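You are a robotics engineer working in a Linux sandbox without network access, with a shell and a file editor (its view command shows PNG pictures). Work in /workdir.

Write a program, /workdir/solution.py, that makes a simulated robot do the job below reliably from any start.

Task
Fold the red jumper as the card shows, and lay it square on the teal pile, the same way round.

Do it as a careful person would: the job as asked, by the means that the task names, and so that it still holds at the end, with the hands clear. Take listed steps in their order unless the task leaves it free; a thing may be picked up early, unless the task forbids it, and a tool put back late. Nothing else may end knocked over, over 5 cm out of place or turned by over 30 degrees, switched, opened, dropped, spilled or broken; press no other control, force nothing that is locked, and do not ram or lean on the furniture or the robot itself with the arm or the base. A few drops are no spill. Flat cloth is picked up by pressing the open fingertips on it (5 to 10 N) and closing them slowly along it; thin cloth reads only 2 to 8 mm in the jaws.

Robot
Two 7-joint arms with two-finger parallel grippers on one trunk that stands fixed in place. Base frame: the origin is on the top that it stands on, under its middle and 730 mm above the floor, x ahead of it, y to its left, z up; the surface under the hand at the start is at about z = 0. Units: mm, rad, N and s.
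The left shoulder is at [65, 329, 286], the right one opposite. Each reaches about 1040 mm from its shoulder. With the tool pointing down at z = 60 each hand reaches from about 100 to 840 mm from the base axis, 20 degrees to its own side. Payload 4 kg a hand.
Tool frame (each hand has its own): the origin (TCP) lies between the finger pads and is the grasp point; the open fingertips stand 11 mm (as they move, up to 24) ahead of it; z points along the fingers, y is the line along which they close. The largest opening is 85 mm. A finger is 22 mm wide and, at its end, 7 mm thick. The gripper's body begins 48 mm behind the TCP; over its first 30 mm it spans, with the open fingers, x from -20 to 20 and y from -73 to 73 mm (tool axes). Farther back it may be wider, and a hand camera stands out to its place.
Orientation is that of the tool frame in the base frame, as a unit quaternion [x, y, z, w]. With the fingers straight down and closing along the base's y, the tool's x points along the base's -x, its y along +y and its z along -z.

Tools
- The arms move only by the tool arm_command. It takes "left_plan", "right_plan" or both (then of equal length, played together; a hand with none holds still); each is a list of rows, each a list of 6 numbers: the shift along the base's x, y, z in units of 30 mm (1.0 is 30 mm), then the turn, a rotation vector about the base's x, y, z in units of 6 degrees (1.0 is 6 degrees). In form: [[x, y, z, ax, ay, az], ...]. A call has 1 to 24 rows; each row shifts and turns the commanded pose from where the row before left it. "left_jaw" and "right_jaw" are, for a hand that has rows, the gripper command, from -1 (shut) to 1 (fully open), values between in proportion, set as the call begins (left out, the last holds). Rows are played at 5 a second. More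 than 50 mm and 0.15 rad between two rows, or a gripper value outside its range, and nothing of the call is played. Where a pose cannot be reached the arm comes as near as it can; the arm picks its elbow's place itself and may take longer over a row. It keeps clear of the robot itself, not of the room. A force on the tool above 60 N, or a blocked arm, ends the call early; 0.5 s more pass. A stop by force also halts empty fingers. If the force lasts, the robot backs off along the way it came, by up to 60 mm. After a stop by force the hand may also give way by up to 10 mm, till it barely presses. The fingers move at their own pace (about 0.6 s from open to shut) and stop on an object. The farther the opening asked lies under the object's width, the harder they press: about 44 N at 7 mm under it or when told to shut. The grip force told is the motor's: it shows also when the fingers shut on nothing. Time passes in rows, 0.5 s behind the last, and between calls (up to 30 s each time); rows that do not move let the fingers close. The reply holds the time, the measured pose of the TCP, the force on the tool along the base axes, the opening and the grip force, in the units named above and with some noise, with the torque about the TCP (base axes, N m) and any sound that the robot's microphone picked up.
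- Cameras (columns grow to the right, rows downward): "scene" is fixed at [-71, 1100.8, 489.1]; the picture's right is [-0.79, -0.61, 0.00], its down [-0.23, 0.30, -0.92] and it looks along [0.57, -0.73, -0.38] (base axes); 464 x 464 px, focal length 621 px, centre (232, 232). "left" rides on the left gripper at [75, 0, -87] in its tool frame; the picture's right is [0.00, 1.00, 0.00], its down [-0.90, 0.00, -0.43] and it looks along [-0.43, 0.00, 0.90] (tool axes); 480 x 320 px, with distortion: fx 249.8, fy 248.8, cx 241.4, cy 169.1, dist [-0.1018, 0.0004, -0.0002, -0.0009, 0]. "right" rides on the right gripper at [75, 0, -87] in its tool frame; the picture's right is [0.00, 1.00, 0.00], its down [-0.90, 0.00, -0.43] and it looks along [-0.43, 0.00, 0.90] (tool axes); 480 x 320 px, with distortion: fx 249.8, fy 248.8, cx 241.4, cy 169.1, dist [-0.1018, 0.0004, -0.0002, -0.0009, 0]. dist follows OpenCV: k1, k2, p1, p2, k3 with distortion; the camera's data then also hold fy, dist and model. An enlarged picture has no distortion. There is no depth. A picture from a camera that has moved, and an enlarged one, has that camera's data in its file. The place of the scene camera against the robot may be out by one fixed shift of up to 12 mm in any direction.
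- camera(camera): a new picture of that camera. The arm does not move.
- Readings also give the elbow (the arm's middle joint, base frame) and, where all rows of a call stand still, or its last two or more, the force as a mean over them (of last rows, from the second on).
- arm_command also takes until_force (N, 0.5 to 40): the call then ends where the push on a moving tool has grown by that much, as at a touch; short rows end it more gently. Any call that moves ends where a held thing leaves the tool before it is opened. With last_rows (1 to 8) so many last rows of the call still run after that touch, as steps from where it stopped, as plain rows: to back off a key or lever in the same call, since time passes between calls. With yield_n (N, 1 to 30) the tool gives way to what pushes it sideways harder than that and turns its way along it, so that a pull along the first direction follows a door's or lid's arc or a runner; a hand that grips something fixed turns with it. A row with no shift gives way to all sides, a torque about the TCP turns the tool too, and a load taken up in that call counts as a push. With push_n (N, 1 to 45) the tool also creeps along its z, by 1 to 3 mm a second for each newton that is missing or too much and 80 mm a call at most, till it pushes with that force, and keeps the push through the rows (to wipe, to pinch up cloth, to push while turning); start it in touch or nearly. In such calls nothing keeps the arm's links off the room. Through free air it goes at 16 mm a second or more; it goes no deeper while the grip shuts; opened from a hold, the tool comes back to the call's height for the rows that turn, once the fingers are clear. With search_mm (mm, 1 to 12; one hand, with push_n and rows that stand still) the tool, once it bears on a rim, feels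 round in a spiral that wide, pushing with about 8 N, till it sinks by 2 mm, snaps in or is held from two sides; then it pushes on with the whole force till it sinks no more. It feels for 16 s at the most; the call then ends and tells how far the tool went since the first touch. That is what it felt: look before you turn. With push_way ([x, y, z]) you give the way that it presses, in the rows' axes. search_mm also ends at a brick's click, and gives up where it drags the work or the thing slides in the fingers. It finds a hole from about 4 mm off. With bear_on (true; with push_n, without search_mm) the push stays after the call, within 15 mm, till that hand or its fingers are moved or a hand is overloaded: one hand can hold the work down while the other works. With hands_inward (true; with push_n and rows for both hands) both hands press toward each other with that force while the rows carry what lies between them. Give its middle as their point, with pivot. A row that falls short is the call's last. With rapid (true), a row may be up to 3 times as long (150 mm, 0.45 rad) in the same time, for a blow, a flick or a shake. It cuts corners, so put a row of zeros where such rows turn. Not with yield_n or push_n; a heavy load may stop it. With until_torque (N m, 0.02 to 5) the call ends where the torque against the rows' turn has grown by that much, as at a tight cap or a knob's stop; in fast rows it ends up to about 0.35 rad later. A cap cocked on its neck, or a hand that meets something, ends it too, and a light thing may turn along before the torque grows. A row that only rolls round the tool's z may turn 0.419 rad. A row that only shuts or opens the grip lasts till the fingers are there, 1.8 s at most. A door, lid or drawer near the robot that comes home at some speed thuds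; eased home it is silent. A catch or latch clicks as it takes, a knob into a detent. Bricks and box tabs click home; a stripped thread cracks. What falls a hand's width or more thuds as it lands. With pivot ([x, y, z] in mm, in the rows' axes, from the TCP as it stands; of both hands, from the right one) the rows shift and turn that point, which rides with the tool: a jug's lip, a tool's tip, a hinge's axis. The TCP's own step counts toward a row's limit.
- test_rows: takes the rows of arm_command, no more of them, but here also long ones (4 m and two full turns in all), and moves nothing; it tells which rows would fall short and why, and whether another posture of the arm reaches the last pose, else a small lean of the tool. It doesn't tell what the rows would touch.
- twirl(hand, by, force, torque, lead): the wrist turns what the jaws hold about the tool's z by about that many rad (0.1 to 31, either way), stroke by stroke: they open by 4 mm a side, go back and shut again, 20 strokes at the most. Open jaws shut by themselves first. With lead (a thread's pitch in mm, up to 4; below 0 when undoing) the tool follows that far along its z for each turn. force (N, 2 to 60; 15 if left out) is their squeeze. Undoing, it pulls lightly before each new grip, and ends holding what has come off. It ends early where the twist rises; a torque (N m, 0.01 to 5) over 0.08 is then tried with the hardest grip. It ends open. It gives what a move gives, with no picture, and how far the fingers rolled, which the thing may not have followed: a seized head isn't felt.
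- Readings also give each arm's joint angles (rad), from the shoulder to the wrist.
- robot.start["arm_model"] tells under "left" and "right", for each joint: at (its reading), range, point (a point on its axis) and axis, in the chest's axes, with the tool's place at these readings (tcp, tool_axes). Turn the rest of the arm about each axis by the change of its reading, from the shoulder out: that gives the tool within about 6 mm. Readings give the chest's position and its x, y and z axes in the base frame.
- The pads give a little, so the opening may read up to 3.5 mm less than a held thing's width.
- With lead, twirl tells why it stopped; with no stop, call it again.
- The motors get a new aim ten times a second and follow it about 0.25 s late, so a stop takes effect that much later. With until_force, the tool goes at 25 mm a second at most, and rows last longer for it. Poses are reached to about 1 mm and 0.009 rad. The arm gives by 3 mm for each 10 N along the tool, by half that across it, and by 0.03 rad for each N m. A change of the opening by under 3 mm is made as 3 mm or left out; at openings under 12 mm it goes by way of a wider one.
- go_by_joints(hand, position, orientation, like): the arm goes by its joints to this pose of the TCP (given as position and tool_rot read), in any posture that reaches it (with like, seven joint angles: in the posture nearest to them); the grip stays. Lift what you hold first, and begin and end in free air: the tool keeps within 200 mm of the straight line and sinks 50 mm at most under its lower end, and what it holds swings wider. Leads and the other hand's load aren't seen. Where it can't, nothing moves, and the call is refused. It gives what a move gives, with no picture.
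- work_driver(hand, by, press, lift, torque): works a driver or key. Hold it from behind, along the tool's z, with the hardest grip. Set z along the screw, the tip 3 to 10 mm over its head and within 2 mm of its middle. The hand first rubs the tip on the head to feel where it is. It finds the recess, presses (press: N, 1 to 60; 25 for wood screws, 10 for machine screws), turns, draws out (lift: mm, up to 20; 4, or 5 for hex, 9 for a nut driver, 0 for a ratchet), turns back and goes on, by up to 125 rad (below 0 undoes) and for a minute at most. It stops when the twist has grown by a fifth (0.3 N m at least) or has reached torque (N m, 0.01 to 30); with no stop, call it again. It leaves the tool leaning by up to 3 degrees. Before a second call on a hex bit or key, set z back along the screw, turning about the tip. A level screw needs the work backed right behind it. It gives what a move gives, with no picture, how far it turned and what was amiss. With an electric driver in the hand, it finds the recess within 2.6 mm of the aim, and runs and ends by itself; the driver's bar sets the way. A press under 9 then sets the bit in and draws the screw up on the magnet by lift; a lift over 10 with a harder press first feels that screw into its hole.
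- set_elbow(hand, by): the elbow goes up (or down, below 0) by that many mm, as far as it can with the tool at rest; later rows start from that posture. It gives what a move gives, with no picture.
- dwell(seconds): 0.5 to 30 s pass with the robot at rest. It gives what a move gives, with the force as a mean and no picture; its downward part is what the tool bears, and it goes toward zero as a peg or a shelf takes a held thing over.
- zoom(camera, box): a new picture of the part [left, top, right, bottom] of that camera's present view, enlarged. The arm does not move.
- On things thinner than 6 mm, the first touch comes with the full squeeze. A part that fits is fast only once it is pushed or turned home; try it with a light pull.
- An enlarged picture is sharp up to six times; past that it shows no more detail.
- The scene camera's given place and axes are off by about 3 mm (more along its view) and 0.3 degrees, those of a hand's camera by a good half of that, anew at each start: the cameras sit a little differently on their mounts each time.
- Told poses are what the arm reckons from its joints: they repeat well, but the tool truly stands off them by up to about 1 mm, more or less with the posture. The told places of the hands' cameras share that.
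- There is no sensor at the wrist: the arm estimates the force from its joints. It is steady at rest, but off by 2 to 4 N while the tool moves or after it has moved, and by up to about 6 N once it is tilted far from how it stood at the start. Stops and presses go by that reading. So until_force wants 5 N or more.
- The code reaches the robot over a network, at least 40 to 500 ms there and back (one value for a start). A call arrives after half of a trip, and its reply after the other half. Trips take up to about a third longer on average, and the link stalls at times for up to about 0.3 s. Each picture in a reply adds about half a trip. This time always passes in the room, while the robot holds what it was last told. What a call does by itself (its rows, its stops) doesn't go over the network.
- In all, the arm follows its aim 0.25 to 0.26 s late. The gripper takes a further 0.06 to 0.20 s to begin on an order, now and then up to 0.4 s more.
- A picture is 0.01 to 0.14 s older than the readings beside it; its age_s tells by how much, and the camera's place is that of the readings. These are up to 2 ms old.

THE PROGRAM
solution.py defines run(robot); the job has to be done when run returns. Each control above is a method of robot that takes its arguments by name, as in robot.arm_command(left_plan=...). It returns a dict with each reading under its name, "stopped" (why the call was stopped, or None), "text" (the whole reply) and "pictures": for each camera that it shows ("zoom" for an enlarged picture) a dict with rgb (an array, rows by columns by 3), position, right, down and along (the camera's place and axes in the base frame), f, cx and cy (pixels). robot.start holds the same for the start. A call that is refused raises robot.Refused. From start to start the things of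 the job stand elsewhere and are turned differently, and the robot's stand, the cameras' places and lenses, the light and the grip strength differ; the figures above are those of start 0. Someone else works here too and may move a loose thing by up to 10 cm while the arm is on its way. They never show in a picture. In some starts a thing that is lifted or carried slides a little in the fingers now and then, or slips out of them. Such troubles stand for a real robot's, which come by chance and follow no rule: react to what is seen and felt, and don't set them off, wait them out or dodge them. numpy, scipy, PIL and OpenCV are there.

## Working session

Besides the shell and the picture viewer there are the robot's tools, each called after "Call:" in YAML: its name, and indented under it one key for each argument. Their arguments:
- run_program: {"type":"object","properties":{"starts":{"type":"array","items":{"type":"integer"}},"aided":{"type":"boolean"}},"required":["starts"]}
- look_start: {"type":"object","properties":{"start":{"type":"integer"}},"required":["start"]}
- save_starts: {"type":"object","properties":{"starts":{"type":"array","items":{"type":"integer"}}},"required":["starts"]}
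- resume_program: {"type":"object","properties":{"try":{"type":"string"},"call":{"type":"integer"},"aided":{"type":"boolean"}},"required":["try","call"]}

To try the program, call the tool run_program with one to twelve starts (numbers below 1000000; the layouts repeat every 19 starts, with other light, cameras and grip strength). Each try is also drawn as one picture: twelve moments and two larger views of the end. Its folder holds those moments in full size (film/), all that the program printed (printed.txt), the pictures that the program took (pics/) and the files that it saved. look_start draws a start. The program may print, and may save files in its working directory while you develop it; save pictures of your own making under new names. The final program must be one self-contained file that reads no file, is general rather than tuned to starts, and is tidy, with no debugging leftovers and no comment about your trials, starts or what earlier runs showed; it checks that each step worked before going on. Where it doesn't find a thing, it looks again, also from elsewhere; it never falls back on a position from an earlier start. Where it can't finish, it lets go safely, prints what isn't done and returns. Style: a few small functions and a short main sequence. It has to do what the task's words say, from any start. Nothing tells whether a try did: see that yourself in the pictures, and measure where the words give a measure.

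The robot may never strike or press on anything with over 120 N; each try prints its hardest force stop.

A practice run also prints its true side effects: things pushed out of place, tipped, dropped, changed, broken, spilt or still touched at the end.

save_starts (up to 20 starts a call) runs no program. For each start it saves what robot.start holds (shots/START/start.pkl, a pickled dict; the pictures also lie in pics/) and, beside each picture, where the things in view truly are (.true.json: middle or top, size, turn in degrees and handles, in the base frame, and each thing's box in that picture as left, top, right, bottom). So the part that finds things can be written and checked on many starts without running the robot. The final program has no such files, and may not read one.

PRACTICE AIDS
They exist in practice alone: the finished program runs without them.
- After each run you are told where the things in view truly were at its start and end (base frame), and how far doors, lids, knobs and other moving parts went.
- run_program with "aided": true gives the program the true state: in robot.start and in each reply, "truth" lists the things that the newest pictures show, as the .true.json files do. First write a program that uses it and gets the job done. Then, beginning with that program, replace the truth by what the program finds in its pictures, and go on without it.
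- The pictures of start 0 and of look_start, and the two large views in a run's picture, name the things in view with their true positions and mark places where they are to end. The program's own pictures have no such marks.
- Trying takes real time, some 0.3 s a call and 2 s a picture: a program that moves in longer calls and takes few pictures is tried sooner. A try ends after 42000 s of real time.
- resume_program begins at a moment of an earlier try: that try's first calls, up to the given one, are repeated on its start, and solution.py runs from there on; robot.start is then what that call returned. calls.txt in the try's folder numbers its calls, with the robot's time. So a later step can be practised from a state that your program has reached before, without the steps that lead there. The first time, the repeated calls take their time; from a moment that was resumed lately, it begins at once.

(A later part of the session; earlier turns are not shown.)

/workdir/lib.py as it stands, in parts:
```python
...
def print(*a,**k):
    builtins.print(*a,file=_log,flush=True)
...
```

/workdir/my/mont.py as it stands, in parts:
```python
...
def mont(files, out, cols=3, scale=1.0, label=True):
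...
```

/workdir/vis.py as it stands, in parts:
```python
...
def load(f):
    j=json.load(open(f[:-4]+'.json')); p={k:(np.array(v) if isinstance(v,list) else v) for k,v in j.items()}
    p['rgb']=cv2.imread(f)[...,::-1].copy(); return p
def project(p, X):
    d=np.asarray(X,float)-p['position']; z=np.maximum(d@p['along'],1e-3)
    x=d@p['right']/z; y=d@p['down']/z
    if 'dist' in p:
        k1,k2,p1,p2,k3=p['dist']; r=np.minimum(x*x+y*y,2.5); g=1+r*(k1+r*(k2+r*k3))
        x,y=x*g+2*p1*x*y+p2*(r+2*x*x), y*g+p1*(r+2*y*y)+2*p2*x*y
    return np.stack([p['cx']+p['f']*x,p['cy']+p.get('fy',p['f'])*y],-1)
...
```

```bash
cd /workdir; cat lib.py; cat my/dry.py; cat my/stage.py my/last.py my/final.py my/mont.py
```

```text
import os, time, pickle, numpy as np, cv2
from scipy.spatial.transform import Rotation as Rot
HANDS=('left','right')
SIDE={'left':1,'right':-1}
START=int(os.getcwd().split('start')[-1].split('_')[0]) if 'start' in os.getcwd() else -1
def P(x,y,z,heading=0.,lx=0.,ly=0.):
    return np.array([x,y,z,heading,lx,ly],float)
def unit(a): return np.array([np.cos(np.radians(a)),np.sin(np.radians(a))])
def ang(v): return np.degrees(np.arctan2(v[1],v[0]))
def wrap(a,period=360): return (a+period/2)%period-period/2
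def rot_of(p):
    return Rot.from_rotvec([p[5],-p[4],0],degrees=True)*Rot.from_euler('z',p[3],degrees=True)*Rot.from_quat([1,0,0,0])
def azimuth(h,p): return ang([p[0]-60,p[1]-330*SIDE[h]])
def tip(w):
    """how far the fingertips stand ahead of the TCP at opening w"""
    return np.interp(w,[0,20,40,60,75,85],[24,23.6,21.9,18.4,14.5,11])
class Bot:
    def __init__(s, robot):
        s.r = robot; s.s = robot.start; s.t0 = time.time(); s.n=0
        if 'left_position' not in s.s: s.s = robot.dwell(seconds=0.5)
    def pos(s, h): return np.array(s.s[h + '_position'], float)
    def width(s,h): return s.s[h+'_width']
    def pose(s,h):
        R=Rot.from_quat(s.s[h + '_tool_rot']); z=R.apply([0,0,1]); p=s.pos(h)
        n=np.hypot(z[0],z[1]); lean=z[:2]/max(n,1e-9)*np.degrees(np.arctan2(n,-z[2]))
        x=(Rot.from_rotvec([lean[1],-lean[0],0],degrees=True).inv()*R).apply([1,0,0])
        guess=azimuth(h,p)-SIDE[h]*np.degrees(s.s[h+'_joint angles'][6])
        return np.array([*p,guess+wrap(ang(x)-guess),*lean])
    def move(s, left=None, right=None, step=45, turn=8, jaw=None, **kw):
        ways = {h: np.vstack([s.pose(h),np.array(w,float).reshape(-1,6)]) for h, w in (('left', left), ('right', right)) if w is not None}
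        n=np.max([np.maximum(np.linalg.norm(np.diff(w[:,:3],axis=0),axis=1)/step,np.linalg.norm(np.diff(w[:,3:],axis=0),axis=1)/turn) for w in ways.values()],axis=0)
        n=np.maximum(1,np.ceil(n-1e-6)).astype(int)
        rows={}
        for h,w in ways.items():
            pts=np.vstack([w[:1]]+[np.linspace(a,b,k+1)[1:] for a,b,k in zip(w,w[1:],n)])
            Rs=[rot_of(p) for p in pts]
            rows[h]=[[*map(float,(b[:3]-a[:3])/30),*map(float,(B*A.inv()).as_rotvec(degrees=True)/6)] for a,b,A,B in zip(pts,pts[1:],Rs,Rs[1:])]
        N = int(sum(n)); parts = -(-N // 24); size = -(-N // parts)
        for i in range(0, N, size):
            a = {h + '_plan': rows[h][i:i + size] for h in rows}
            if jaw is not None:
                for h in rows:
                    j = jaw.get(h) if isinstance(jaw, dict) else jaw
                    if j is not None: a[h + '_jaw'] = float(j) / 42.5 - 1
            s.s = s.r.arm_command(**a, **kw)
            if s.s['stopped']:
                print('   stopped:', s.s['stopped']); break
        return s.s
    def hold(s, hands, n=1, jaw=None, **kw):
        a = {}
        for h in hands:
            a[h + '_plan'] = [[0.] * 6] * n
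            if jaw is not None: a[h + '_jaw'] = float(jaw) / 42.5 - 1
        s.s = s.r.arm_command(**a, **kw)
        if s.s['stopped']: print('   stopped:', s.s['stopped'])
        return s.s
    def joints(s, h, p):
        az=np.radians(azimuth(h,p)); k=SIDE[h]
        like=[-k*az,0.2,0,1.7,0,1.3,k*(az-np.radians(p[3]))]
        s.s = s.r.go_by_joints(hand=h, position=[float(x) for x in p[:3]], orientation=[float(x) for x in rot_of(p).as_quat()], like=[float(x) for x in like])
    def log(s, tag=''):
        r = s.s
        print(f"[{tag}] t={r['time_s']} real={time.time()-s.t0:.0f}", *[f"{h[0]}:{s.pose(h).round(0).astype(int).tolist()} F{r[h+'_wrist_force']} w{r[h+'_width']}" for h in HANDS], flush=True)
    def logq(s):
        for h in HANDS: print('    ', h, s.s[h + '_joint angles'], s.s[h + '_elbow'])
    def truth(s,quiet=False):
        for t in s.s.get('truth', []):
            if t['name'] == 'red jumper':
                if not quiet: print('    truth', *[f"{k}={np.array(t[k]).astype(int).tolist()}" for k in ('centre', 'own_corners', 'neck', 'top_z') if k in t],t.get('lies_open'))
                return t
    def pic(s, cam):
        r = s.r.camera(camera=cam)
        if 'truth' in r: s.s['truth'] = r['truth']
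        return r['pictures'][cam]
    def zoom(s, cam, box):
        return s.r.zoom(camera=cam, box=[int(x) for x in box])['pictures']['zoom']

from vis import project, rays, ground
import builtins
_log=open('log.txt','a') if START>=0 else None
def print(*a,**k):
    builtins.print(*a,file=_log,flush=True)
RES=2.0; X0,X1,Y0,Y1=40,780,-640,860
GX,GY=np.meshgrid(np.arange(X0,X1,RES),np.arange(Y0,Y1,RES),indexing='ij')
def redness(p):
    rgb=cv2.GaussianBlur(p['rgb'].astype(np.float32),(0,0),0.7)
    rgb=rgb/np.median(rgb[:190].reshape(-1,3),axis=0)*150
    return (rgb[...,0]-rgb[...,1])/(rgb.sum(-1)+25)
def warp(p,im,z=4,fill=0):
    uv=project(p,np.dstack([GX,GY,GX*0+z])).astype(np.float32)
    return cv2.remap(im,uv[...,0],uv[...,1],cv2.INTER_LINEAR,borderValue=fill)
def red_map(pics,z=4):
    m=np.any([warp(p,redness(p),z)>0.17 for p in pics],axis=0).astype(np.uint8)
    m=cv2.morphologyEx(m,cv2.MORPH_CLOSE,np.ones((5,5),np.uint8))
    n,lab,st,_=cv2.connectedComponentsWithStats(m)
    return lab==1+np.argmax(st[1:,4])
def red_points(pics,z=4):
    m=red_map(pics,z); return np.c_[GX[m],GY[m]]

class Frame:
    def __init__(s,o,a): s.o=np.array(o,float); s.a=a; s.R=np.array([unit(a),unit(a+90)])
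    def w(s,u,v): return s.o+np.array([u,v])@s.R
    def loc(s,p): return (np.asarray(p)[...,:2]-s.o)@s.R.T
def hull_points(pics,z=4):
    m=np.min([warp(p,redness(p),z,1.0) for p in pics],axis=0)>0.17
    seen=np.any([warp(p,redness(p),z,0)>0.17 for p in pics],axis=0)
    m=cv2.morphologyEx((m&seen).astype(np.uint8),cv2.MORPH_CLOSE,np.ones((3,3),np.uint8))
    n,lab,st,_=cv2.connectedComponentsWithStats(m); m=lab==1+np.argmax(st[1:,4])
    return np.c_[GX[m],GY[m]]
def edge(q,axis,sign,lo,hi):
    """median outer limit of points along axis, over the band lo..hi of the other axis"""
    o=q[:,1-axis]; r=[(sign*q[(o>=a)&(o<a+4),axis]).max() for a in np.arange(min(lo,hi),max(lo,hi),4) if ((o>=a)&(o<a+4)).any()]
    return sign*(np.median(r)+0.7) if r else np.nan
def tips(xy,z,heading,lean=(0,0),W=0):
    """TCP pose that puts the middle between the fingertips at xy, z"""
    p=P(xy[0],xy[1],z,heading,*lean); p[:3]-=tip(W)*rot_of(p).apply([0,0,1]); return p
def pinch_pose(xy,inward,heading,W,tilt=0,side=(0,0),z=0.):
    lean=tilt*unit(inward)+np.array(side)
    return tips(xy,z+(W/2+7)*np.sin(np.radians(abs(tilt)))+11*np.sin(np.radians(np.hypot(*side))),heading,lean,W)
"""dry run of solution.py against a fake robot: dry.py layout..."""
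import sys,os; sys.path.insert(0,'/workdir')
import numpy as np, pickle
from scipy.spatial.transform import Rotation as Rot
import solution as S
class Fake:
    class Refused(Exception): pass
    def __init__(s,k):
        s.start=pickle.load(open(f'/workdir/shots/{k}/start.pkl','rb')); s.st=dict(s.start); s.n=0; s.sw={h:8 for h in S.HANDS}
    def out(s): s.st['stopped']=None; return dict(s.st)
    def fix(s,h):
        p=np.array(s.st[h+'_position']); R=Rot.from_quat(s.st[h+'_tool_rot']); w=p-R.apply([0,0,310]); a=S.Arms(s); a.state=s.st
        j=S.joint_angles(h,a.pose(h),s.sw[h]); s.st[h+'_joint angles']=j.round(2).tolist(); s.st[h+'_elbow']=S.elbow_at(h,w,s.sw[h]).round().tolist(); d=np.linalg.norm(w-S.shoulder(h))
        if d>733 or d<250 or abs(j[6])>2.9 or j[5]>2 or j[5]<0.1 or abs(j[4])>2.7: print('   KIN',h,p.round(),w.round(),round(d),j.round(2))
    def go_by_joints(s,hand,position,orientation,like): s.st[hand+'_position']=position; s.st[hand+'_tool_rot']=orientation; s.fix(hand); return s.out()
    def set_elbow(s,hand,by): return s.out()
    def arm_command(s,**a):
        n=len(a.get('left_plan',a.get('right_plan'))); assert 1<=n<=24; s.n+=n
        for i in range(n):
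            for h in S.HANDS:
                if h+'_plan' in a:
                    r=np.array(a[h+'_plan'][i]); assert np.linalg.norm(r[:3])*30<=50 and np.radians(np.linalg.norm(r[3:])*6)<=0.15,r
                    s.st[h+'_position']=(s.st[h+'_position']+r[:3]*30).tolist(); s.st[h+'_tool_rot']=(Rot.from_rotvec(r[3:]*6,degrees=True)*Rot.from_quat(s.st[h+'_tool_rot'])).as_quat().tolist(); s.fix(h)
        return s.out()
    def camera(s,camera): return s.start
if __name__=='__main__':
    for k in sys.argv[1:]:
        print('=====',k); f=Fake(k); S.run(f); print('rows',f.n)
"""stage.py cols prefix tag[:n]... : top views of all runs with the prefix"""
import sys,glob,re; sys.path.insert(0,'/workdir'); sys.path.insert(0,'/workdir/my')
from tops import *
def runs(prefix): return sorted(glob.glob(f'/workdir/runs/{prefix}*'),key=lambda r:(r.split('/')[-1][:3],int(r.split('start')[-1])))
def tags(run): return [m for m in re.findall(r'^\[(\w+)\]',open(run+'/log.txt').read(),re.M) if m.startswith(('look','side','hemmed'))]
def pairs(run):
    fs=sorted(glob.glob(run+'/pics/*.png')); out=[]
    for f,g in zip(fs[3:],fs[4:]):
        if f.endswith('left.png') and g.endswith('right.png'):
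            l,r=load(f),load(g)
            if l['position'][2]>330 and r['position'][2]>330: out.append((l,r))
    return out
if __name__=='__main__':
    ims=[]; box=eval(os.environ.get('BOX','(140,600,-250,250)')); res=float(os.environ.get('RES',1.5)); only=os.environ.get('ONLY','').split()
    for run in runs(sys.argv[2]):
        if only and run.split('start')[-1] not in only: continue
        ps=pairs(run); tg=tags(run); v=[l for l in open(run+'/log.txt') if l.startswith('variant')]
        for want in sys.argv[3:]:
            name,_,n=want.partition(':'); idx=[i for i,t in enumerate(tg) if t==name]
            if len(idx)<=int(n or 0) or idx[int(n or 0)]>=len(ps): continue
            im=both(*ps[idx[int(n or 0)]],*box,res=res); im=(255*(im/255.)**0.7).astype(np.uint8)
            cv2.putText(im,run.split('start')[-1]+' '+(v[0][8:-1] if v else ''),(30,14),0,0.45,(255,0,0),1); ims.append(im)
    mont(ims,'/workdir/my/m.png',int(sys.argv[1]))
"""last.py cols scale prefix starts spec... ; spec = cam:index (from the end)"""
import sys,glob; sys.path.insert(0,'/workdir'); sys.path.insert(0,'/workdir/my')
import cv2,numpy as np
from mont import mont
ims=[]; H=int(sys.argv[2])
for s in sys.argv[4].split():
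    run=glob.glob(f'/workdir/runs/{sys.argv[3]}*_start{s}')[0]
    for spec in sys.argv[5:]:
        cam,i=spec.split(':'); fs=sorted(glob.glob(f'{run}/pics/*_{cam}.png')); im=cv2.imread(fs[int(i)])
        im=cv2.resize(im,(int(H*1.4),H),interpolation=cv2.INTER_AREA); im=(255*(im/255.)**0.7).astype(np.uint8); cv2.putText(im,s,(4,14),0,0.5,(255,0,0),1); ims.append(im)
mont(ims,'/workdir/my/m.png',int(sys.argv[1]))
"""final.py cols prefix [starts] : last left picture, seen from above in the pile's frame"""
import sys,glob,os; sys.path.insert(0,'/workdir'); sys.path.insert(0,'/workdir/my')
from vis import *; from mont import mont
def view(f,c,a,z=80,res=float(os.environ.get('RES',0.7)),R=135):
    p=load(f); g=np.arange(R,-R,-res); U,V=np.meshgrid(g,g,indexing='ij'); ca,sa=np.cos(np.radians(a)),np.sin(np.radians(a))
    uv=project(p,np.dstack([c[0]+U*ca-V*sa,c[1]+U*sa+V*ca,U*0+z])).astype(np.float32)
    im=cv2.remap(p['rgb'],uv[...,0],uv[...,1],cv2.INTER_CUBIC)[...,::-1].copy(); im=(255*(im/255.)**0.75).astype(np.uint8)
    k=int((R-92)/res); n=len(g); cv2.rectangle(im,(k,k),(n-k,n-k),(0,255,255),1); return im
if __name__=='__main__':
    ims=[]
    for run in sorted(glob.glob(f'/workdir/runs/{sys.argv[2]}*'),key=lambda r:int(r.split('start')[-1])):
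        s=run.split('start')[-1]
        if len(sys.argv)>3 and s not in sys.argv[3].split(): continue
        im=view(sorted(glob.glob(run+'/pics/*_left.png'))[-1],(329,684),-25); v=[l for l in open(run+'/log.txt') if l.startswith('variant')]
        cv2.putText(im,s+' '+(v[0][8:-1] if v else ''),(4,14),0,0.45,(255,0,0),1); ims.append(im)
    mont(ims,'/workdir/my/m.png',int(sys.argv[1]))
import sys, cv2, numpy as np
def mont(files, out, cols=3, scale=1.0, label=True):
    ims=[cv2.imread(f) if isinstance(f,str) else f for f in files]
    ims=[cv2.resize(i,None,fx=scale,fy=scale,interpolation=cv2.INTER_CUBIC if scale>1 else cv2.INTER_AREA) for i in ims]
    h=max(i.shape[0] for i in ims); w=max(i.shape[1] for i in ims)
    rows=(len(ims)+cols-1)//cols
    M=np.zeros((rows*h,cols*w,3),np.uint8)
    for k,i in enumerate(ims):
        r,c=divmod(k,cols)
        M[r*h:r*h+i.shape[0],c*w:c*w+i.shape[1]]=i
        if label and isinstance(files[k],str):
            p=files[k].split('/')
            cv2.putText(M,(p[1]+' ' if len(p)>2 else '')+p[-1][:-4],(c*w+4,r*h+14),0,0.45,(0,255,255),1,cv2.LINE_AA)
    cv2.imwrite(out,M)
if __name__=='__main__':
    mont(sys.argv[4:],sys.argv[1],int(sys.argv[2]),float(sys.argv[3]))
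```

```bash
cd /workdir; ls runs | tail -30; cat runs/018_start13/log.txt; ls runs/018_start13/pics; cat runs/018_start0/log.txt
```

```text
016_start207
016_start226
016_start36
016_start55
016_start74
016_start93
017_start112
017_start131
017_start150
017_start169
017_start17
017_start188
017_start207
017_start226
017_start36
017_start55
017_start74
017_start93
018_start0
018_start1
018_start10
018_start11
018_start13
018_start17
018_start2
018_start4
018_start5
018_start6
018_start7
018_start8
card [548. 652.] heap [471.6 304.8] pile [306.3 668.4]
[start] t=0.0 real=0 l:[453, 512, 238, 180, 0, 0] F[0, 0, 0] w85.3 sw-10 r:[374, 34, 328, 180, 0, 0] F[0, 0, 0] w85.3 sw2
      left [-0.093, 0.353, 0.478, 1.607, -0.169, 1.223, -2.538] [206.9, 350.0, 680.0]
      right [0.848, 0.408, -0.01, 1.197, 0.003, 1.538, 2.283] [174.1, -208.1, 671.9]
[back] t=1.8 real=2 l:[429, 512, 200, 180, 0, 0] F[0, 0, -1] w40.5 sw-10 r:[374, 33, 200, 180, 0, 0] F[3, -3, 2] w40.5 sw2
      left [-0.106, 0.34, 0.48, 1.761, -0.18, 1.08, -2.494] [202.0, 351.0, 682.1]
      right [0.827, 0.476, -0.042, 1.51, 0.021, 1.155, 2.269] [194.0, -191.9, 659.9]
[unwound] t=4.7 real=3 l:[429, 512, 199, 180, 0, 0] F[2, -2, 0] w40.5 sw8 r:[374, 33, 200, 180, 0, 0] F[2, -3, 2] w40.5 sw2
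      left [-0.71, 0.351, -0.333, 1.737, 0.126, 1.073, -2.805] [164.1, 427.0, 682.0]
      right [0.827, 0.476, -0.042, 1.51, 0.021, 1.155, 2.269] [194.0, -191.9, 659.9]
[pile] t=12.2 real=9 l:[344, 620, 300, 90, 20, 12] F[1, 1, 0] w40.5 sw0 r:[381, 176, 258, -60, 0, 0] F[-1, -1, 2] w40.5 sw-38
      left [-1.229, -0.037, -0.29, 1.93, -0.218, 0.878, -0.522] [49.2, 316.0, 706.0]
      right [1.33, 0.826, 0.892, 0.867, -0.611, 1.656, -1.74] [142.0, -27.9, 567.9]
   TROUBLE go_by_joints stopped (left hand): the arm was blocked; the commanded pose is now the measured one [] [([465.1, 432.7, 312.8], [0.386, 0.241, 0.756, 1.627, -0.119, 1.248, -1.178], [159.9, 296.9, 693.0]), ([469.0, 175.5, 324.5], [1.098, 0.955, 0.929, 0.382, -0.668, 1.869, -2.175], [225.0, -25.1, 524.9])]
[heap] t=25.9 real=19 l:[467, 435, 289, 89, 4, 5] F[2, -2, -2] w40.5 sw-12 r:[472, 175, 301, -82, 7, -2] F[-1, 0, 1] w40.5 sw12
      left [0.386, 0.241, 0.756, 1.627, -0.12, 1.248, -1.178] [159.9, 296.9, 693.0]
      right [0.927, 0.93, -0.098, 0.34, 0.201, 1.831, -2.365] [267.2, -64.0, 537.9]
[look] t=33.7 real=25 l:[379, 170, 379, 90, 0, 6] F[2, 0, 0] w40.5 sw10 r:[379, -91, 380, -90, 0, -6] F[-1, -3, 0] w40.5 sw4
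      left [0.098, 0.183, -0.565, 1.382, 0.185, 1.67, -2.222] [133.9, 329.0, 699.9]
      right [0.604, 0.262, -0.134, 1.251, 0.105, 1.698, -2.3] [152.0, -273.0, 692.9]
teal {'name': 'folded teal jumper', 'centre': [335.0, 652.0, 13.0], 'size': [184.0, 183.0, 26.0], 'yaw': -93.0, 'tilt': 0, 'foot_top_z': [-1.0, 27.0]}
card {'name': 'folding card', 'centre': [606.0, 684.0, 133.0], 'size': [420.0, 193.0, 265.0], 'yaw': -88.0, 'tilt': 0, 'foot_top_z': [0.0, 265.0]}
[pinch] t=40.6 real=30 l:[320, 105, 110, 90, 0, -12] F[0, 2, -1] w40.5 sw14 r:[319, -24, 110, 90, 0, 10] F[0, -2, 2] w40.5 sw18
      left [0.051, 0.347, -0.597, 2.215, 0.035, 0.511, -2.215] [200.0, 329.1, 683.0]
      right [0.284, 0.459, -0.637, 2.04, 0.272, 0.606, 0.501] [237.2, -284.9, 665.1]
[over] t=48.7 real=35 l:[251, 721, 230, 87, -1, -12] F[2, -1, -1] w40.5 sw4 r:[244, 591, 229, 87, 2, 47] F[1, -2, 2] w40.5 sw36
      left [-1.203, 0.504, -0.047, 1.384, -0.051, 1.454, -0.344] [128.0, 522.1, 654.0]
      right [1.227, 1.204, -0.595, 0.38, 0.454, 0.803, 0.124] [197.9, 36.9, 440.0]
[placed] t=52.2 real=37 l:[390, 715, 73, 87, -30, -10] F[2, -2, -1] w40.5 sw0 r:[384, 584, 72, 73, 0, 53] F[2, -2, 1] w40.5 sw48
      left [-0.709, 1.101, 0.054, 0.864, 0.169, 1.695, -0.794] [342.0, 578.0, 476.1]
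      right [1.005, 1.494, -0.768, 0.358, 0.281, 0.536, 0.33] [291.1, 20.1, 323.1]
[up] t=54.0 real=39 l:[418, 713, 160, 87, -11, -11] F[2, -1, 0] w40.5 sw4 r:[411, 583, 160, 81, 12, 51] F[1, -4, 2] w40.5 sw36
      left [-0.834, 0.833, -0.031, 1.023, 0.021, 1.557, -0.71] [265.0, 564.1, 569.1]
      right [1.07, 1.34, -0.555, 0.36, 0.41, 0.588, 0.236] [261.9, 25.9, 385.0]
000_left.json
000_left.png
000_right.json
000_right.png
000_scene.json
000_scene.png
008_left.json
008_left.png
013_left.json
013_left.png
014_right.json
014_right.png
018_left.json
018_left.png
019_right.json
019_right.png
026_scene.json
026_scene.png
028_scene.json
028_scene.png
card [476. 600.] heap [353.  140.5] pile [279.3 631.2]
[start] t=0.0 real=0 l:[343, 306, 341, -180, 0, 0] F[0, 0, 0] w85.2 sw50 r:[374, -40, 280, 180, 0, 0] F[0, 0, 0] w85.2 sw4
      left [1.84, -0.534, 1.093, 1.761, 0.471, 1.639, 2.365] [123.9, 530.0, 651.0]
      right [0.656, 0.3, -0.117, 1.513, 0.035, 1.332, 2.365] [160.9, -258.8, 688.0]
[back] t=1.4 real=1 l:[343, 306, 200, -180, 0, 0] F[0, -1, 0] w40.5 sw46 r:[357, -40, 199, 180, 0, 0] F[2, 0, -1] w40.5 sw4
      left [1.974, -0.597, 1.368, 2.126, 0.625, 1.227, 2.253] [160.0, 539.1, 637.0]
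      right [0.667, 0.342, -0.138, 1.73, 0.052, 1.073, 2.32] [174.0, -247.0, 681.9]
[unwound] t=9.6 real=7 l:[343, 306, 200, -180, 0, 0] F[0, 1, 0] w40.5 sw10 r:[357, -41, 200, 180, 0, 0] F[2, 0, -1] w40.5 sw4
      left [-0.922, 0.159, -1.114, 2.075, 0.176, 1.004, 2.861] [90.0, 384.0, 701.9]
      right [0.667, 0.342, -0.138, 1.73, 0.052, 1.073, 2.321] [172.9, -247.9, 682.9]
[pile] t=18.1 real=12 l:[317, 581, 300, 90, 20, 12] F[0, 0, 1] w40.5 sw-24 r:[380, 11, 261, -60, 2, 0] F[2, -3, 0] w40.5 sw-20
      left [-2.154, -0.297, -0.911, 2.019, -0.571, 1.042, -0.119] [124.0, 219.2, 687.1]
      right [1.326, 0.433, 0.745, 1.477, -0.271, 1.312, -1.621] [110.0, -157.1, 666.0]
[heap] t=34.8 real=27 l:[353, 270, 300, 90, 0, 6] F[1, 0, -1] w40.5 sw6 r:[353, 10, 300, -84, 0, -6] F[2, -3, 0] w40.5 sw10
      left [-0.819, 0.077, -1.19, 1.784, 0.176, 1.367, -1.977] [70.9, 356.0, 706.0]
      right [0.73, 0.421, -0.274, 1.292, 0.166, 1.536, -2.457] [191.0, -221.1, 671.1]
[look] t=39.9 real=31 l:[379, 170, 381, 90, 2, 6] F[0, 0, 0] w40.5 sw10 r:[380, -90, 380, -90, 2, -6] F[0, 0, -1] w40.5 sw6
      left [-0.038, 0.169, -0.731, 1.412, 0.216, 1.637, -2.251] [127.0, 339.8, 700.9]
      right [0.572, 0.244, -0.211, 1.278, 0.152, 1.669, -2.34] [147.7, -279.8, 694.0]
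teal {'name': 'folded teal jumper', 'centre': [289.0, 633.0, 13.0], 'size': [184.0, 183.0, 26.0], 'yaw': -77.0, 'tilt': 0, 'foot_top_z': [-1.0, 27.0]}
card {'name': 'folding card', 'centre': [558.0, 605.0, 133.0], 'size': [420.0, 193.0, 265.0], 'yaw': -88.0, 'tilt': 0, 'foot_top_z': [0.0, 265.0]}
[pinch] t=47.5 real=35 l:[320, 106, 109, 90, 0, -12] F[0, -1, 0] w40.5 sw16 r:[320, -24, 110, 90, 0, 10] F[2, -1, 1] w40.5 sw20
      left [-0.024, 0.374, -0.703, 2.211, 0.14, 0.518, -2.32] [209.0, 339.9, 679.1]
      right [0.241, 0.475, -0.693, 2.042, 0.321, 0.606, 0.452] [244.9, -292.1, 661.9]
[over] t=55.8 real=40 l:[189, 677, 230, 103, 3, -12] F[2, -2, 1] w40.5 sw4 r:[218, 550, 230, 102, -3, 39] F[3, 0, 1] w40.5 sw40
      left [-1.379, 0.351, -0.101, 1.632, -0.07, 1.347, -0.494] [81.9, 472.1, 681.0]
      right [1.22, 1.166, -0.637, 0.374, 0.428, 1.002, 0.386] [199.0, 30.0, 454.9]
[placed] t=59.9 real=44 l:[325, 708, 72, 103, -27, -18] F[1, -2, 0] w40.5 sw4 r:[354, 581, 73, 88, -3, 50] F[1, 2, 1] w40.5 sw52
      left [-0.874, 1.016, -0.023, 1.068, 0.154, 1.609, -0.974] [285.1, 607.1, 508.0]
      right [1.031, 1.485, -0.82, 0.333, 0.363, 0.634, 0.529] [281.8, 24.8, 326.0]
[up] t=62.3 real=46 l:[353, 714, 160, 103, -7, -14] F[0, -1, 0] w40.5 sw6 r:[382, 587, 159, 96, 9, 50] F[0, 0, -1] w40.5 sw40
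      left [-1.012, 0.733, -0.12, 1.227, 0.03, 1.45, -0.895] [204.0, 571.0, 598.9]
      right [1.08, 1.339, -0.635, 0.372, 0.483, 0.614, 0.459] [258.0, 26.9, 386.0]
```

```bash
cd /workdir; cat vis.py; cat my/tops.py; python my/mont.py my/m.png 4 1 runs/018_start{0,2,6,17}/pics/008_left.png $(for k in 0 2 6 17; do ls runs/018_start$k/pics/*_left.png | sed -n 3p; done) $(for k in 0 2 6 17; do ls runs/018_start$k/pics/*_right.png | sed -n 2p; done) 2>&1 | tail -3; ls runs/018_start{0,2,6,17}/pics/*.png
```

```text
import json, glob, os, numpy as np, cv2
def load(f):
    j=json.load(open(f[:-4]+'.json')); p={k:(np.array(v) if isinstance(v,list) else v) for k,v in j.items()}
    p['rgb']=cv2.imread(f)[...,::-1].copy(); return p
def project(p, X):
    d=np.asarray(X,float)-p['position']; z=np.maximum(d@p['along'],1e-3)
    x=d@p['right']/z; y=d@p['down']/z
    if 'dist' in p:
        k1,k2,p1,p2,k3=p['dist']; r=np.minimum(x*x+y*y,2.5); g=1+r*(k1+r*(k2+r*k3))
        x,y=x*g+2*p1*x*y+p2*(r+2*x*x), y*g+p1*(r+2*y*y)+2*p2*x*y
    return np.stack([p['cx']+p['f']*x,p['cy']+p.get('fy',p['f'])*y],-1)
def rays(p, uv):
    K=np.array([[p['f'],0,p['cx']],[0,p.get('fy',p['f']),p['cy']],[0,0,1]])
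    n=cv2.undistortPoints(np.asarray(uv,float).reshape(-1,1,2),K,np.array(p.get('dist',np.zeros(5)),float)).reshape(-1,2)
    return n[:,:1]*p['right']+n[:,1:]*p['down']+p['along']
def ground(p,uv,z=0):
    d=rays(p,uv); return p['position']+d*((z-p['position'][2])/d[:,2:])
def ortho(p, x0=50,x1=750,y0=-550,y1=450, z=3, res=1.0, grid=True):
    xs=np.arange(x1,x0,-res); ys=np.arange(y1,y0,-res)
    X=np.stack(np.broadcast_arrays(xs[:,None],ys[None,:],float(z)),-1)
    uv=project(p,X).astype(np.float32)
    im=cv2.remap(p['rgb'],uv[...,0],uv[...,1],cv2.INTER_CUBIC)[...,::-1].copy()
    if grid:
        for x in range(int(np.ceil(x0/100))*100,int(x1),100):
            for y in range(int(np.ceil(y0/100))*100,int(y1),100):
                c=(int((y1-y)/res),int((x1-x)/res)); cv2.drawMarker(im,c,(255,255,0),cv2.MARKER_CROSS,7,1)
            cv2.putText(im,str(x),(2,int((x1-x)/res)+4),0,0.4,(255,255,0),1)
        for y in range(int(np.ceil(y0/100))*100,int(y1),100): cv2.putText(im,str(y),(int((y1-y)/res)-12,im.shape[0]-4),0,0.4,(255,255,0),1)
    return im
import sys,glob; sys.path.insert(0,'/workdir'); sys.path.insert(0,'/workdir/my')
from vis import *; from mont import mont
def pairs(run):
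    fs=sorted(glob.glob(run+'/pics/*_left.png')); out=[]
    for f in fs[1:]:
        n=int(os.path.basename(f)[:3]); g=f'{run}/pics/{n+1:03d}_right.png'
        if os.path.exists(g):
            l,r=load(f),load(g)
            if l['position'][2]>330: out.append((l,r))
    return out
def both(l,r,x0=100,x1=720,y0=-400,y1=400,res=1.6,z=4):
    a=ortho(l,x0,x1,y0,y1,z,res); b=ortho(r,x0,x1,y0,y1,z,res); c=int((y1-(l['position'][1]+r['position'][1])/2)/res)
    a[:,c:]=b[:,c:]; return a
if __name__=='__main__':
    ims=[]
    for run in sys.argv[2:]:
        for l,r in pairs(run):
            im=both(l,r,res=2.0); cv2.putText(im,run.split('/')[-1],(30,14),0,0.5,(0,255,255),1); ims.append(im)
    mont(ims,'/workdir/my/m.png',int(sys.argv[1]))
         ~~~~~~~~~~^^^^^^^^^^^^^^^^^^^^^^^^^^^^^^^^^^^^^^^^^^^^^^^^^^^^^^^^^^^^^^^^^^^^^^^^^^^^^^^^^^^^^^^
cv2.error: OpenCV(4.12.0) /io/opencv/modules/imgproc/src/resize.cpp:4208: error: (-215:Assertion failed) !ssize.empty() in function 'resize'

runs/018_start0/pics/000_left.png
runs/018_start0/pics/000_right.png
runs/018_start0/pics/000_scene.png
runs/018_start0/pics/009_left.png
runs/018_start0/pics/014_left.png
runs/018_start0/pics/015_right.png
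runs/018_start0/pics/019_left.png
runs/018_start0/pics/020_right.png
runs/018_start0/pics/027_scene.png
runs/018_start0/pics/029_scene.png
runs/018_start17/pics/000_left.png
runs/018_start17/pics/000_right.png
runs/018_start17/pics/000_scene.png
runs/018_start17/pics/008_left.png
runs/018_start2/pics/000_left.png
runs/018_start2/pics/000_right.png
runs/018_start2/pics/000_scene.png
runs/018_start2/pics/008_left.png
runs/018_start2/pics/012_left.png
runs/018_start2/pics/013_right.png
runs/018_start2/pics/017_left.png
runs/018_start2/pics/018_right.png
runs/018_start2/pics/025_scene.png
runs/018_start2/pics/027_scene.png
runs/018_start6/pics/000_left.png
runs/018_start6/pics/000_right.png
runs/018_start6/pics/000_scene.png
runs/018_start6/pics/008_left.png
runs/018_start6/pics/012_left.png
runs/018_start6/pics/013_right.png
runs/018_start6/pics/017_left.png
runs/018_start6/pics/018_right.png
runs/018_start6/pics/025_scene.png
runs/018_start6/pics/027_scene.png
```

```bash
cd /workdir; python my/mont.py my/m.png 3 1 $(for k in 0 2 6 13; do ls runs/018_start$k/pics/*_left.png | sed -n 2,3p; ls runs/018_start$k/pics/*_right.png | sed -n 2p; done)
```

```text
(no output)
```

View /workdir/my/m.png

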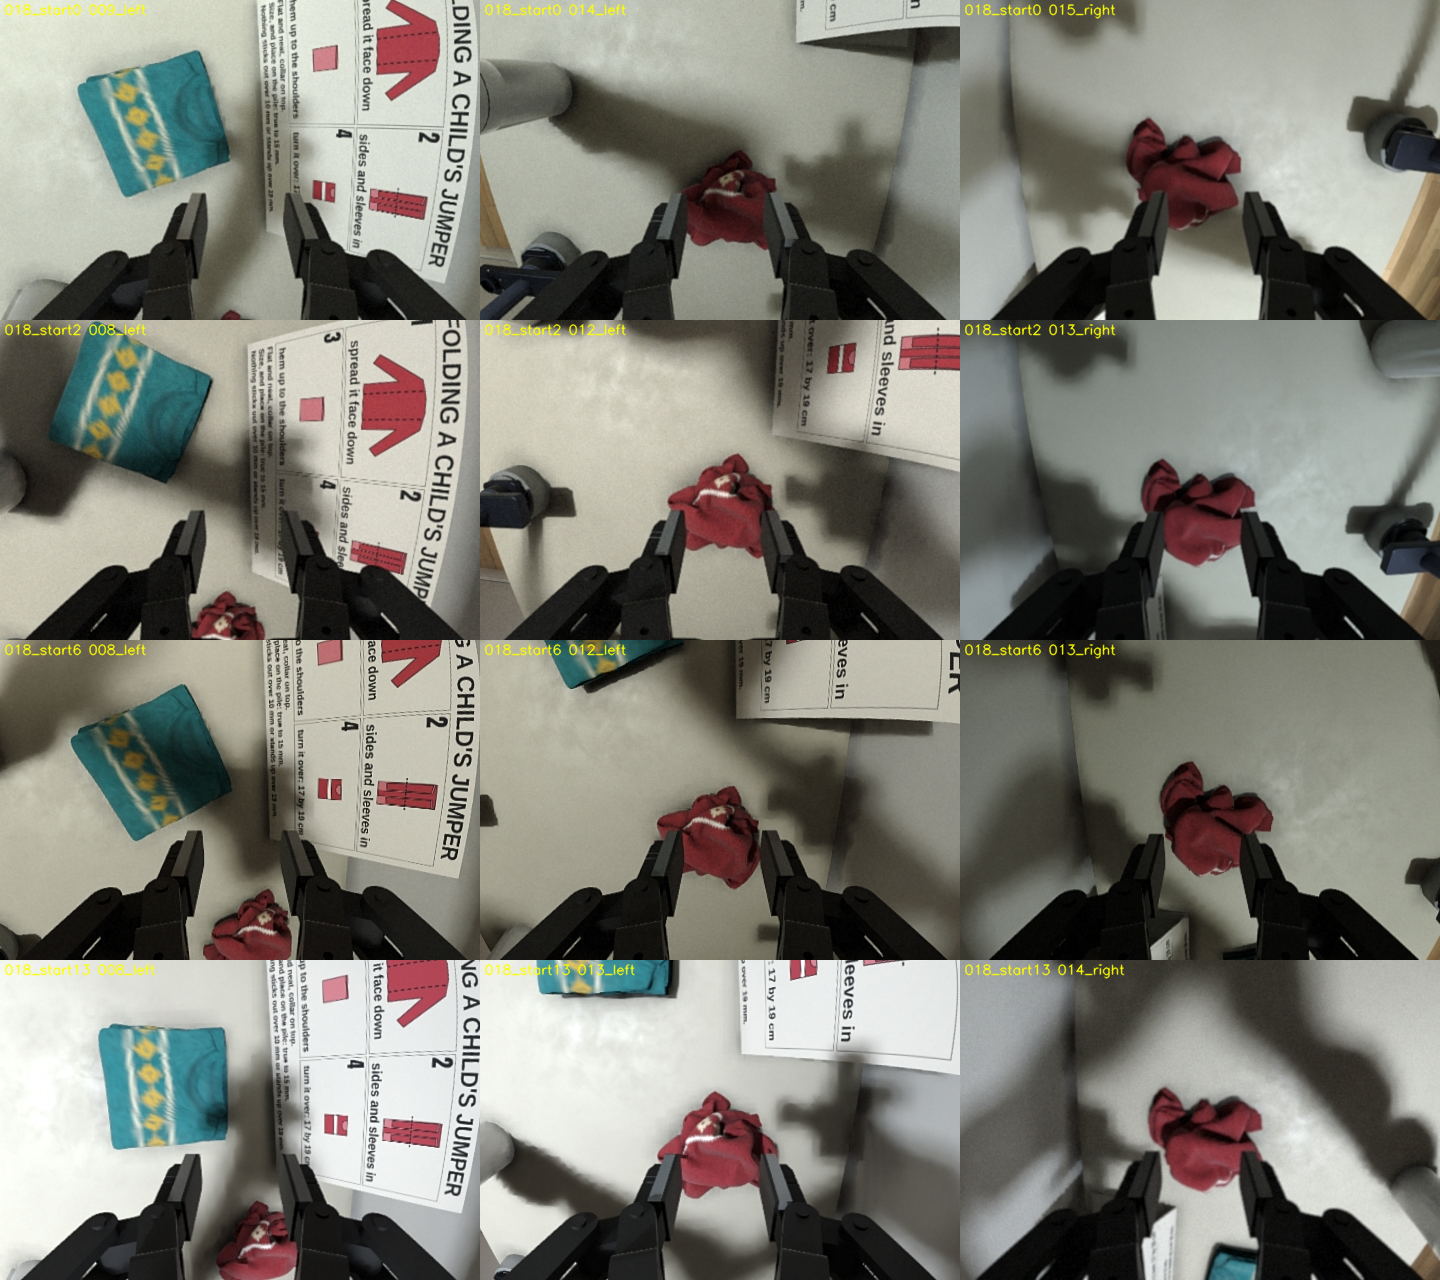

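```bash
cd /workdir; ls shots/0 shots/0/pics 2>/dev/null; python - <<'E'
import json,glob
j=json.load(open(glob.glob('/workdir/shots/0/**/*scene*.true.json',recursive=True)[0]))
print(json.dumps(j)[:2500])
E
```

```text
shots/0:
pics
start.pkl

shots/0/pics:
000_left.json
000_left.png
000_left.true.json
000_right.json
000_right.png
000_right.true.json
000_scene.json
000_scene.png
000_scene.true.json
{"time_s": 0.0, "things": [{"name": "red jumper", "centre": [374.0, 121.0, 24.0], "corners": [[275.0, 64.0, 2.0], [449.0, 20.0, 2.0], [449.0, 167.0, 2.0], [330.0, 191.0, 13.0]], "top_z": 88.0, "own_corners": [[390.0, 217.0, 5.0], [460.0, 32.0, 3.0], [397.0, 78.0, 9.0], [319.0, 117.0, 3.0]], "lies_open": 0.2, "neck": [440.0, 143.0, 1.0], "box": [320, 212, 433, 277]}]}
```

```bash
cd /workdir; cat > my/heaps.py <<'E'
import sys,glob,json; sys.path.insert(0,'/workdir'); sys.path.insert(0,'/workdir/my')
from vis import *; from mont import mont
def truth(k):
    for f in glob.glob(f'/workdir/shots/{k}/pics/*.true.json'):
        for t in json.load(open(f))['things']:
            if t['name']=='red jumper': return t
def view(p,t,z=5,res=0.9,R=150):
    c=np.array(t['centre'][:2]); oc=np.array(t['own_corners'])[:,:2]; a=np.arctan2(*(oc[0]-oc[1])[::-1])-np.pi/2
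    g=np.arange(R,-R,-res); U,V=np.meshgrid(g,g,indexing='ij'); ca,sa=np.cos(a),np.sin(a)
    uv=project(p,np.dstack([c[0]+U*ca-V*sa,c[1]+U*sa+V*ca,U*0+z])).astype(np.float32)
    im=cv2.remap(p['rgb'],uv[...,0],uv[...,1],cv2.INTER_CUBIC)[...,::-1].copy(); im=(255*(im/255.)**0.65).astype(np.uint8)
    for q,col in zip(list(oc)+[np.array(t['neck'][:2])],[(0,255,0),(0,255,0),(255,0,0),(255,0,0),(0,255,255)]):
        d=q-c; u,v=d@[ca,sa],d@[-sa,ca]; cv2.circle(im,(int((R-v)/res),int((R-u)/res)),3,col,1)
    return im
if __name__=='__main__':
    ims=[]
    for k in (0,2,5,6,8,11,13,1):
        t=truth(k); run=f'/workdir/runs/018_start{k}'
        ims.append(view(load(sorted(glob.glob(run+'/pics/*_left.png'))[2]),t)); ims.append(view(load(sorted(glob.glob(run+'/pics/*_right.png'))[1]),t))
    mont(ims,'/workdir/my/m.png',4)
    for k in range(19):
        t=truth(k); c=np.array(t['centre'][:2]); oc=np.array(t['own_corners'])[:,:2]; d=oc[0]-oc[1]; a=np.arctan2(d[1],d[0])-np.pi/2; R=np.array([[np.cos(a),np.sin(a)],[-np.sin(a),np.cos(a)]])
        print(k,c,round(np.degrees(a)),np.linalg.norm(d).round(),((oc-c)@R.T).round().tolist(),t['top_z'])
E
python my/heaps.py
```

```text
0 [374. 121.] 21 198.0 [[49.0, 84.0], [49.0, -114.0], [6.0, -48.0], [-53.0, 16.0]] 88.0
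1 [493. 283.] 15 197.0 [[49.0, 84.0], [49.0, -113.0], [7.0, -49.0], [-52.0, 16.0]] 88.0
2 [384. -31.] 18 198.0 [[49.0, 84.0], [49.0, -114.0], [6.0, -49.0], [-53.0, 15.0]] 88.0
3 [531.  22.] 40 198.0 [[49.0, 85.0], [49.0, -113.0], [6.0, -48.0], [-53.0, 17.0]] 88.0
4 [293. 299.] 47 197.0 [[49.0, 85.0], [49.0, -113.0], [7.0, -48.0], [-52.0, 16.0]] 88.0
5 [ 423. -104.] 11 198.0 [[50.0, 84.0], [50.0, -114.0], [6.0, -49.0], [-52.0, 16.0]] 88.0
6 [479. -91.] 6 198.0 [[50.0, 84.0], [50.0, -114.0], [7.0, -49.0], [-52.0, 16.0]] 88.0
7 [355.  73.] 30 199.0 [[49.0, 85.0], [49.0, -114.0], [7.0, -49.0], [-52.0, 15.0]] 88.0
8 [486. -28.] 37 198.0 [[50.0, 85.0], [50.0, -113.0], [6.0, -48.0], [-52.0, 17.0]] 88.0
9 [459. 272.] 24 197.0 [[49.0, 84.0], [49.0, -113.0], [6.0, -49.0], [-53.0, 16.0]] 88.0
10 [417. 257.] 2 197.0 [[49.0, 84.0], [49.0, -113.0], [7.0, -49.0], [-51.0, 15.0]] 88.0
11 [429. -15.] 35 198.0 [[49.0, 84.0], [49.0, -113.0], [6.0, -48.0], [-52.0, 16.0]] 88.0
12 [394. -89.] 23 198.0 [[49.0, 85.0], [49.0, -113.0], [7.0, -48.0], [-53.0, 16.0]] 88.0
13 [481. 312.] 32 197.0 [[49.0, 84.0], [49.0, -113.0], [7.0, -49.0], [-53.0, 16.0]] 88.0
14 [441. 191.] 11 198.0 [[49.0, 84.0], [49.0, -114.0], [7.0, -49.0], [-52.0, 15.0]] 88.0
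15 [530. -53.] 17 198.0 [[50.0, 85.0], [50.0, -113.0], [7.0, -48.0], [-52.0, 17.0]] 88.0
16 [496.  22.] 25 198.0 [[49.0, 85.0], [49.0, -113.0], [6.0, -48.0], [-52.0, 16.0]] 88.0
17 [502. 233.] 29 197.0 [[49.0, 84.0], [49.0, -114.0], [6.0, -50.0], [-52.0, 16.0]] 88.0
18 [409.  68.] 14 198.0 [[49.0, 85.0], [49.0, -113.0], [6.0, -49.0], [-52.0, 16.0]] 88.0
```

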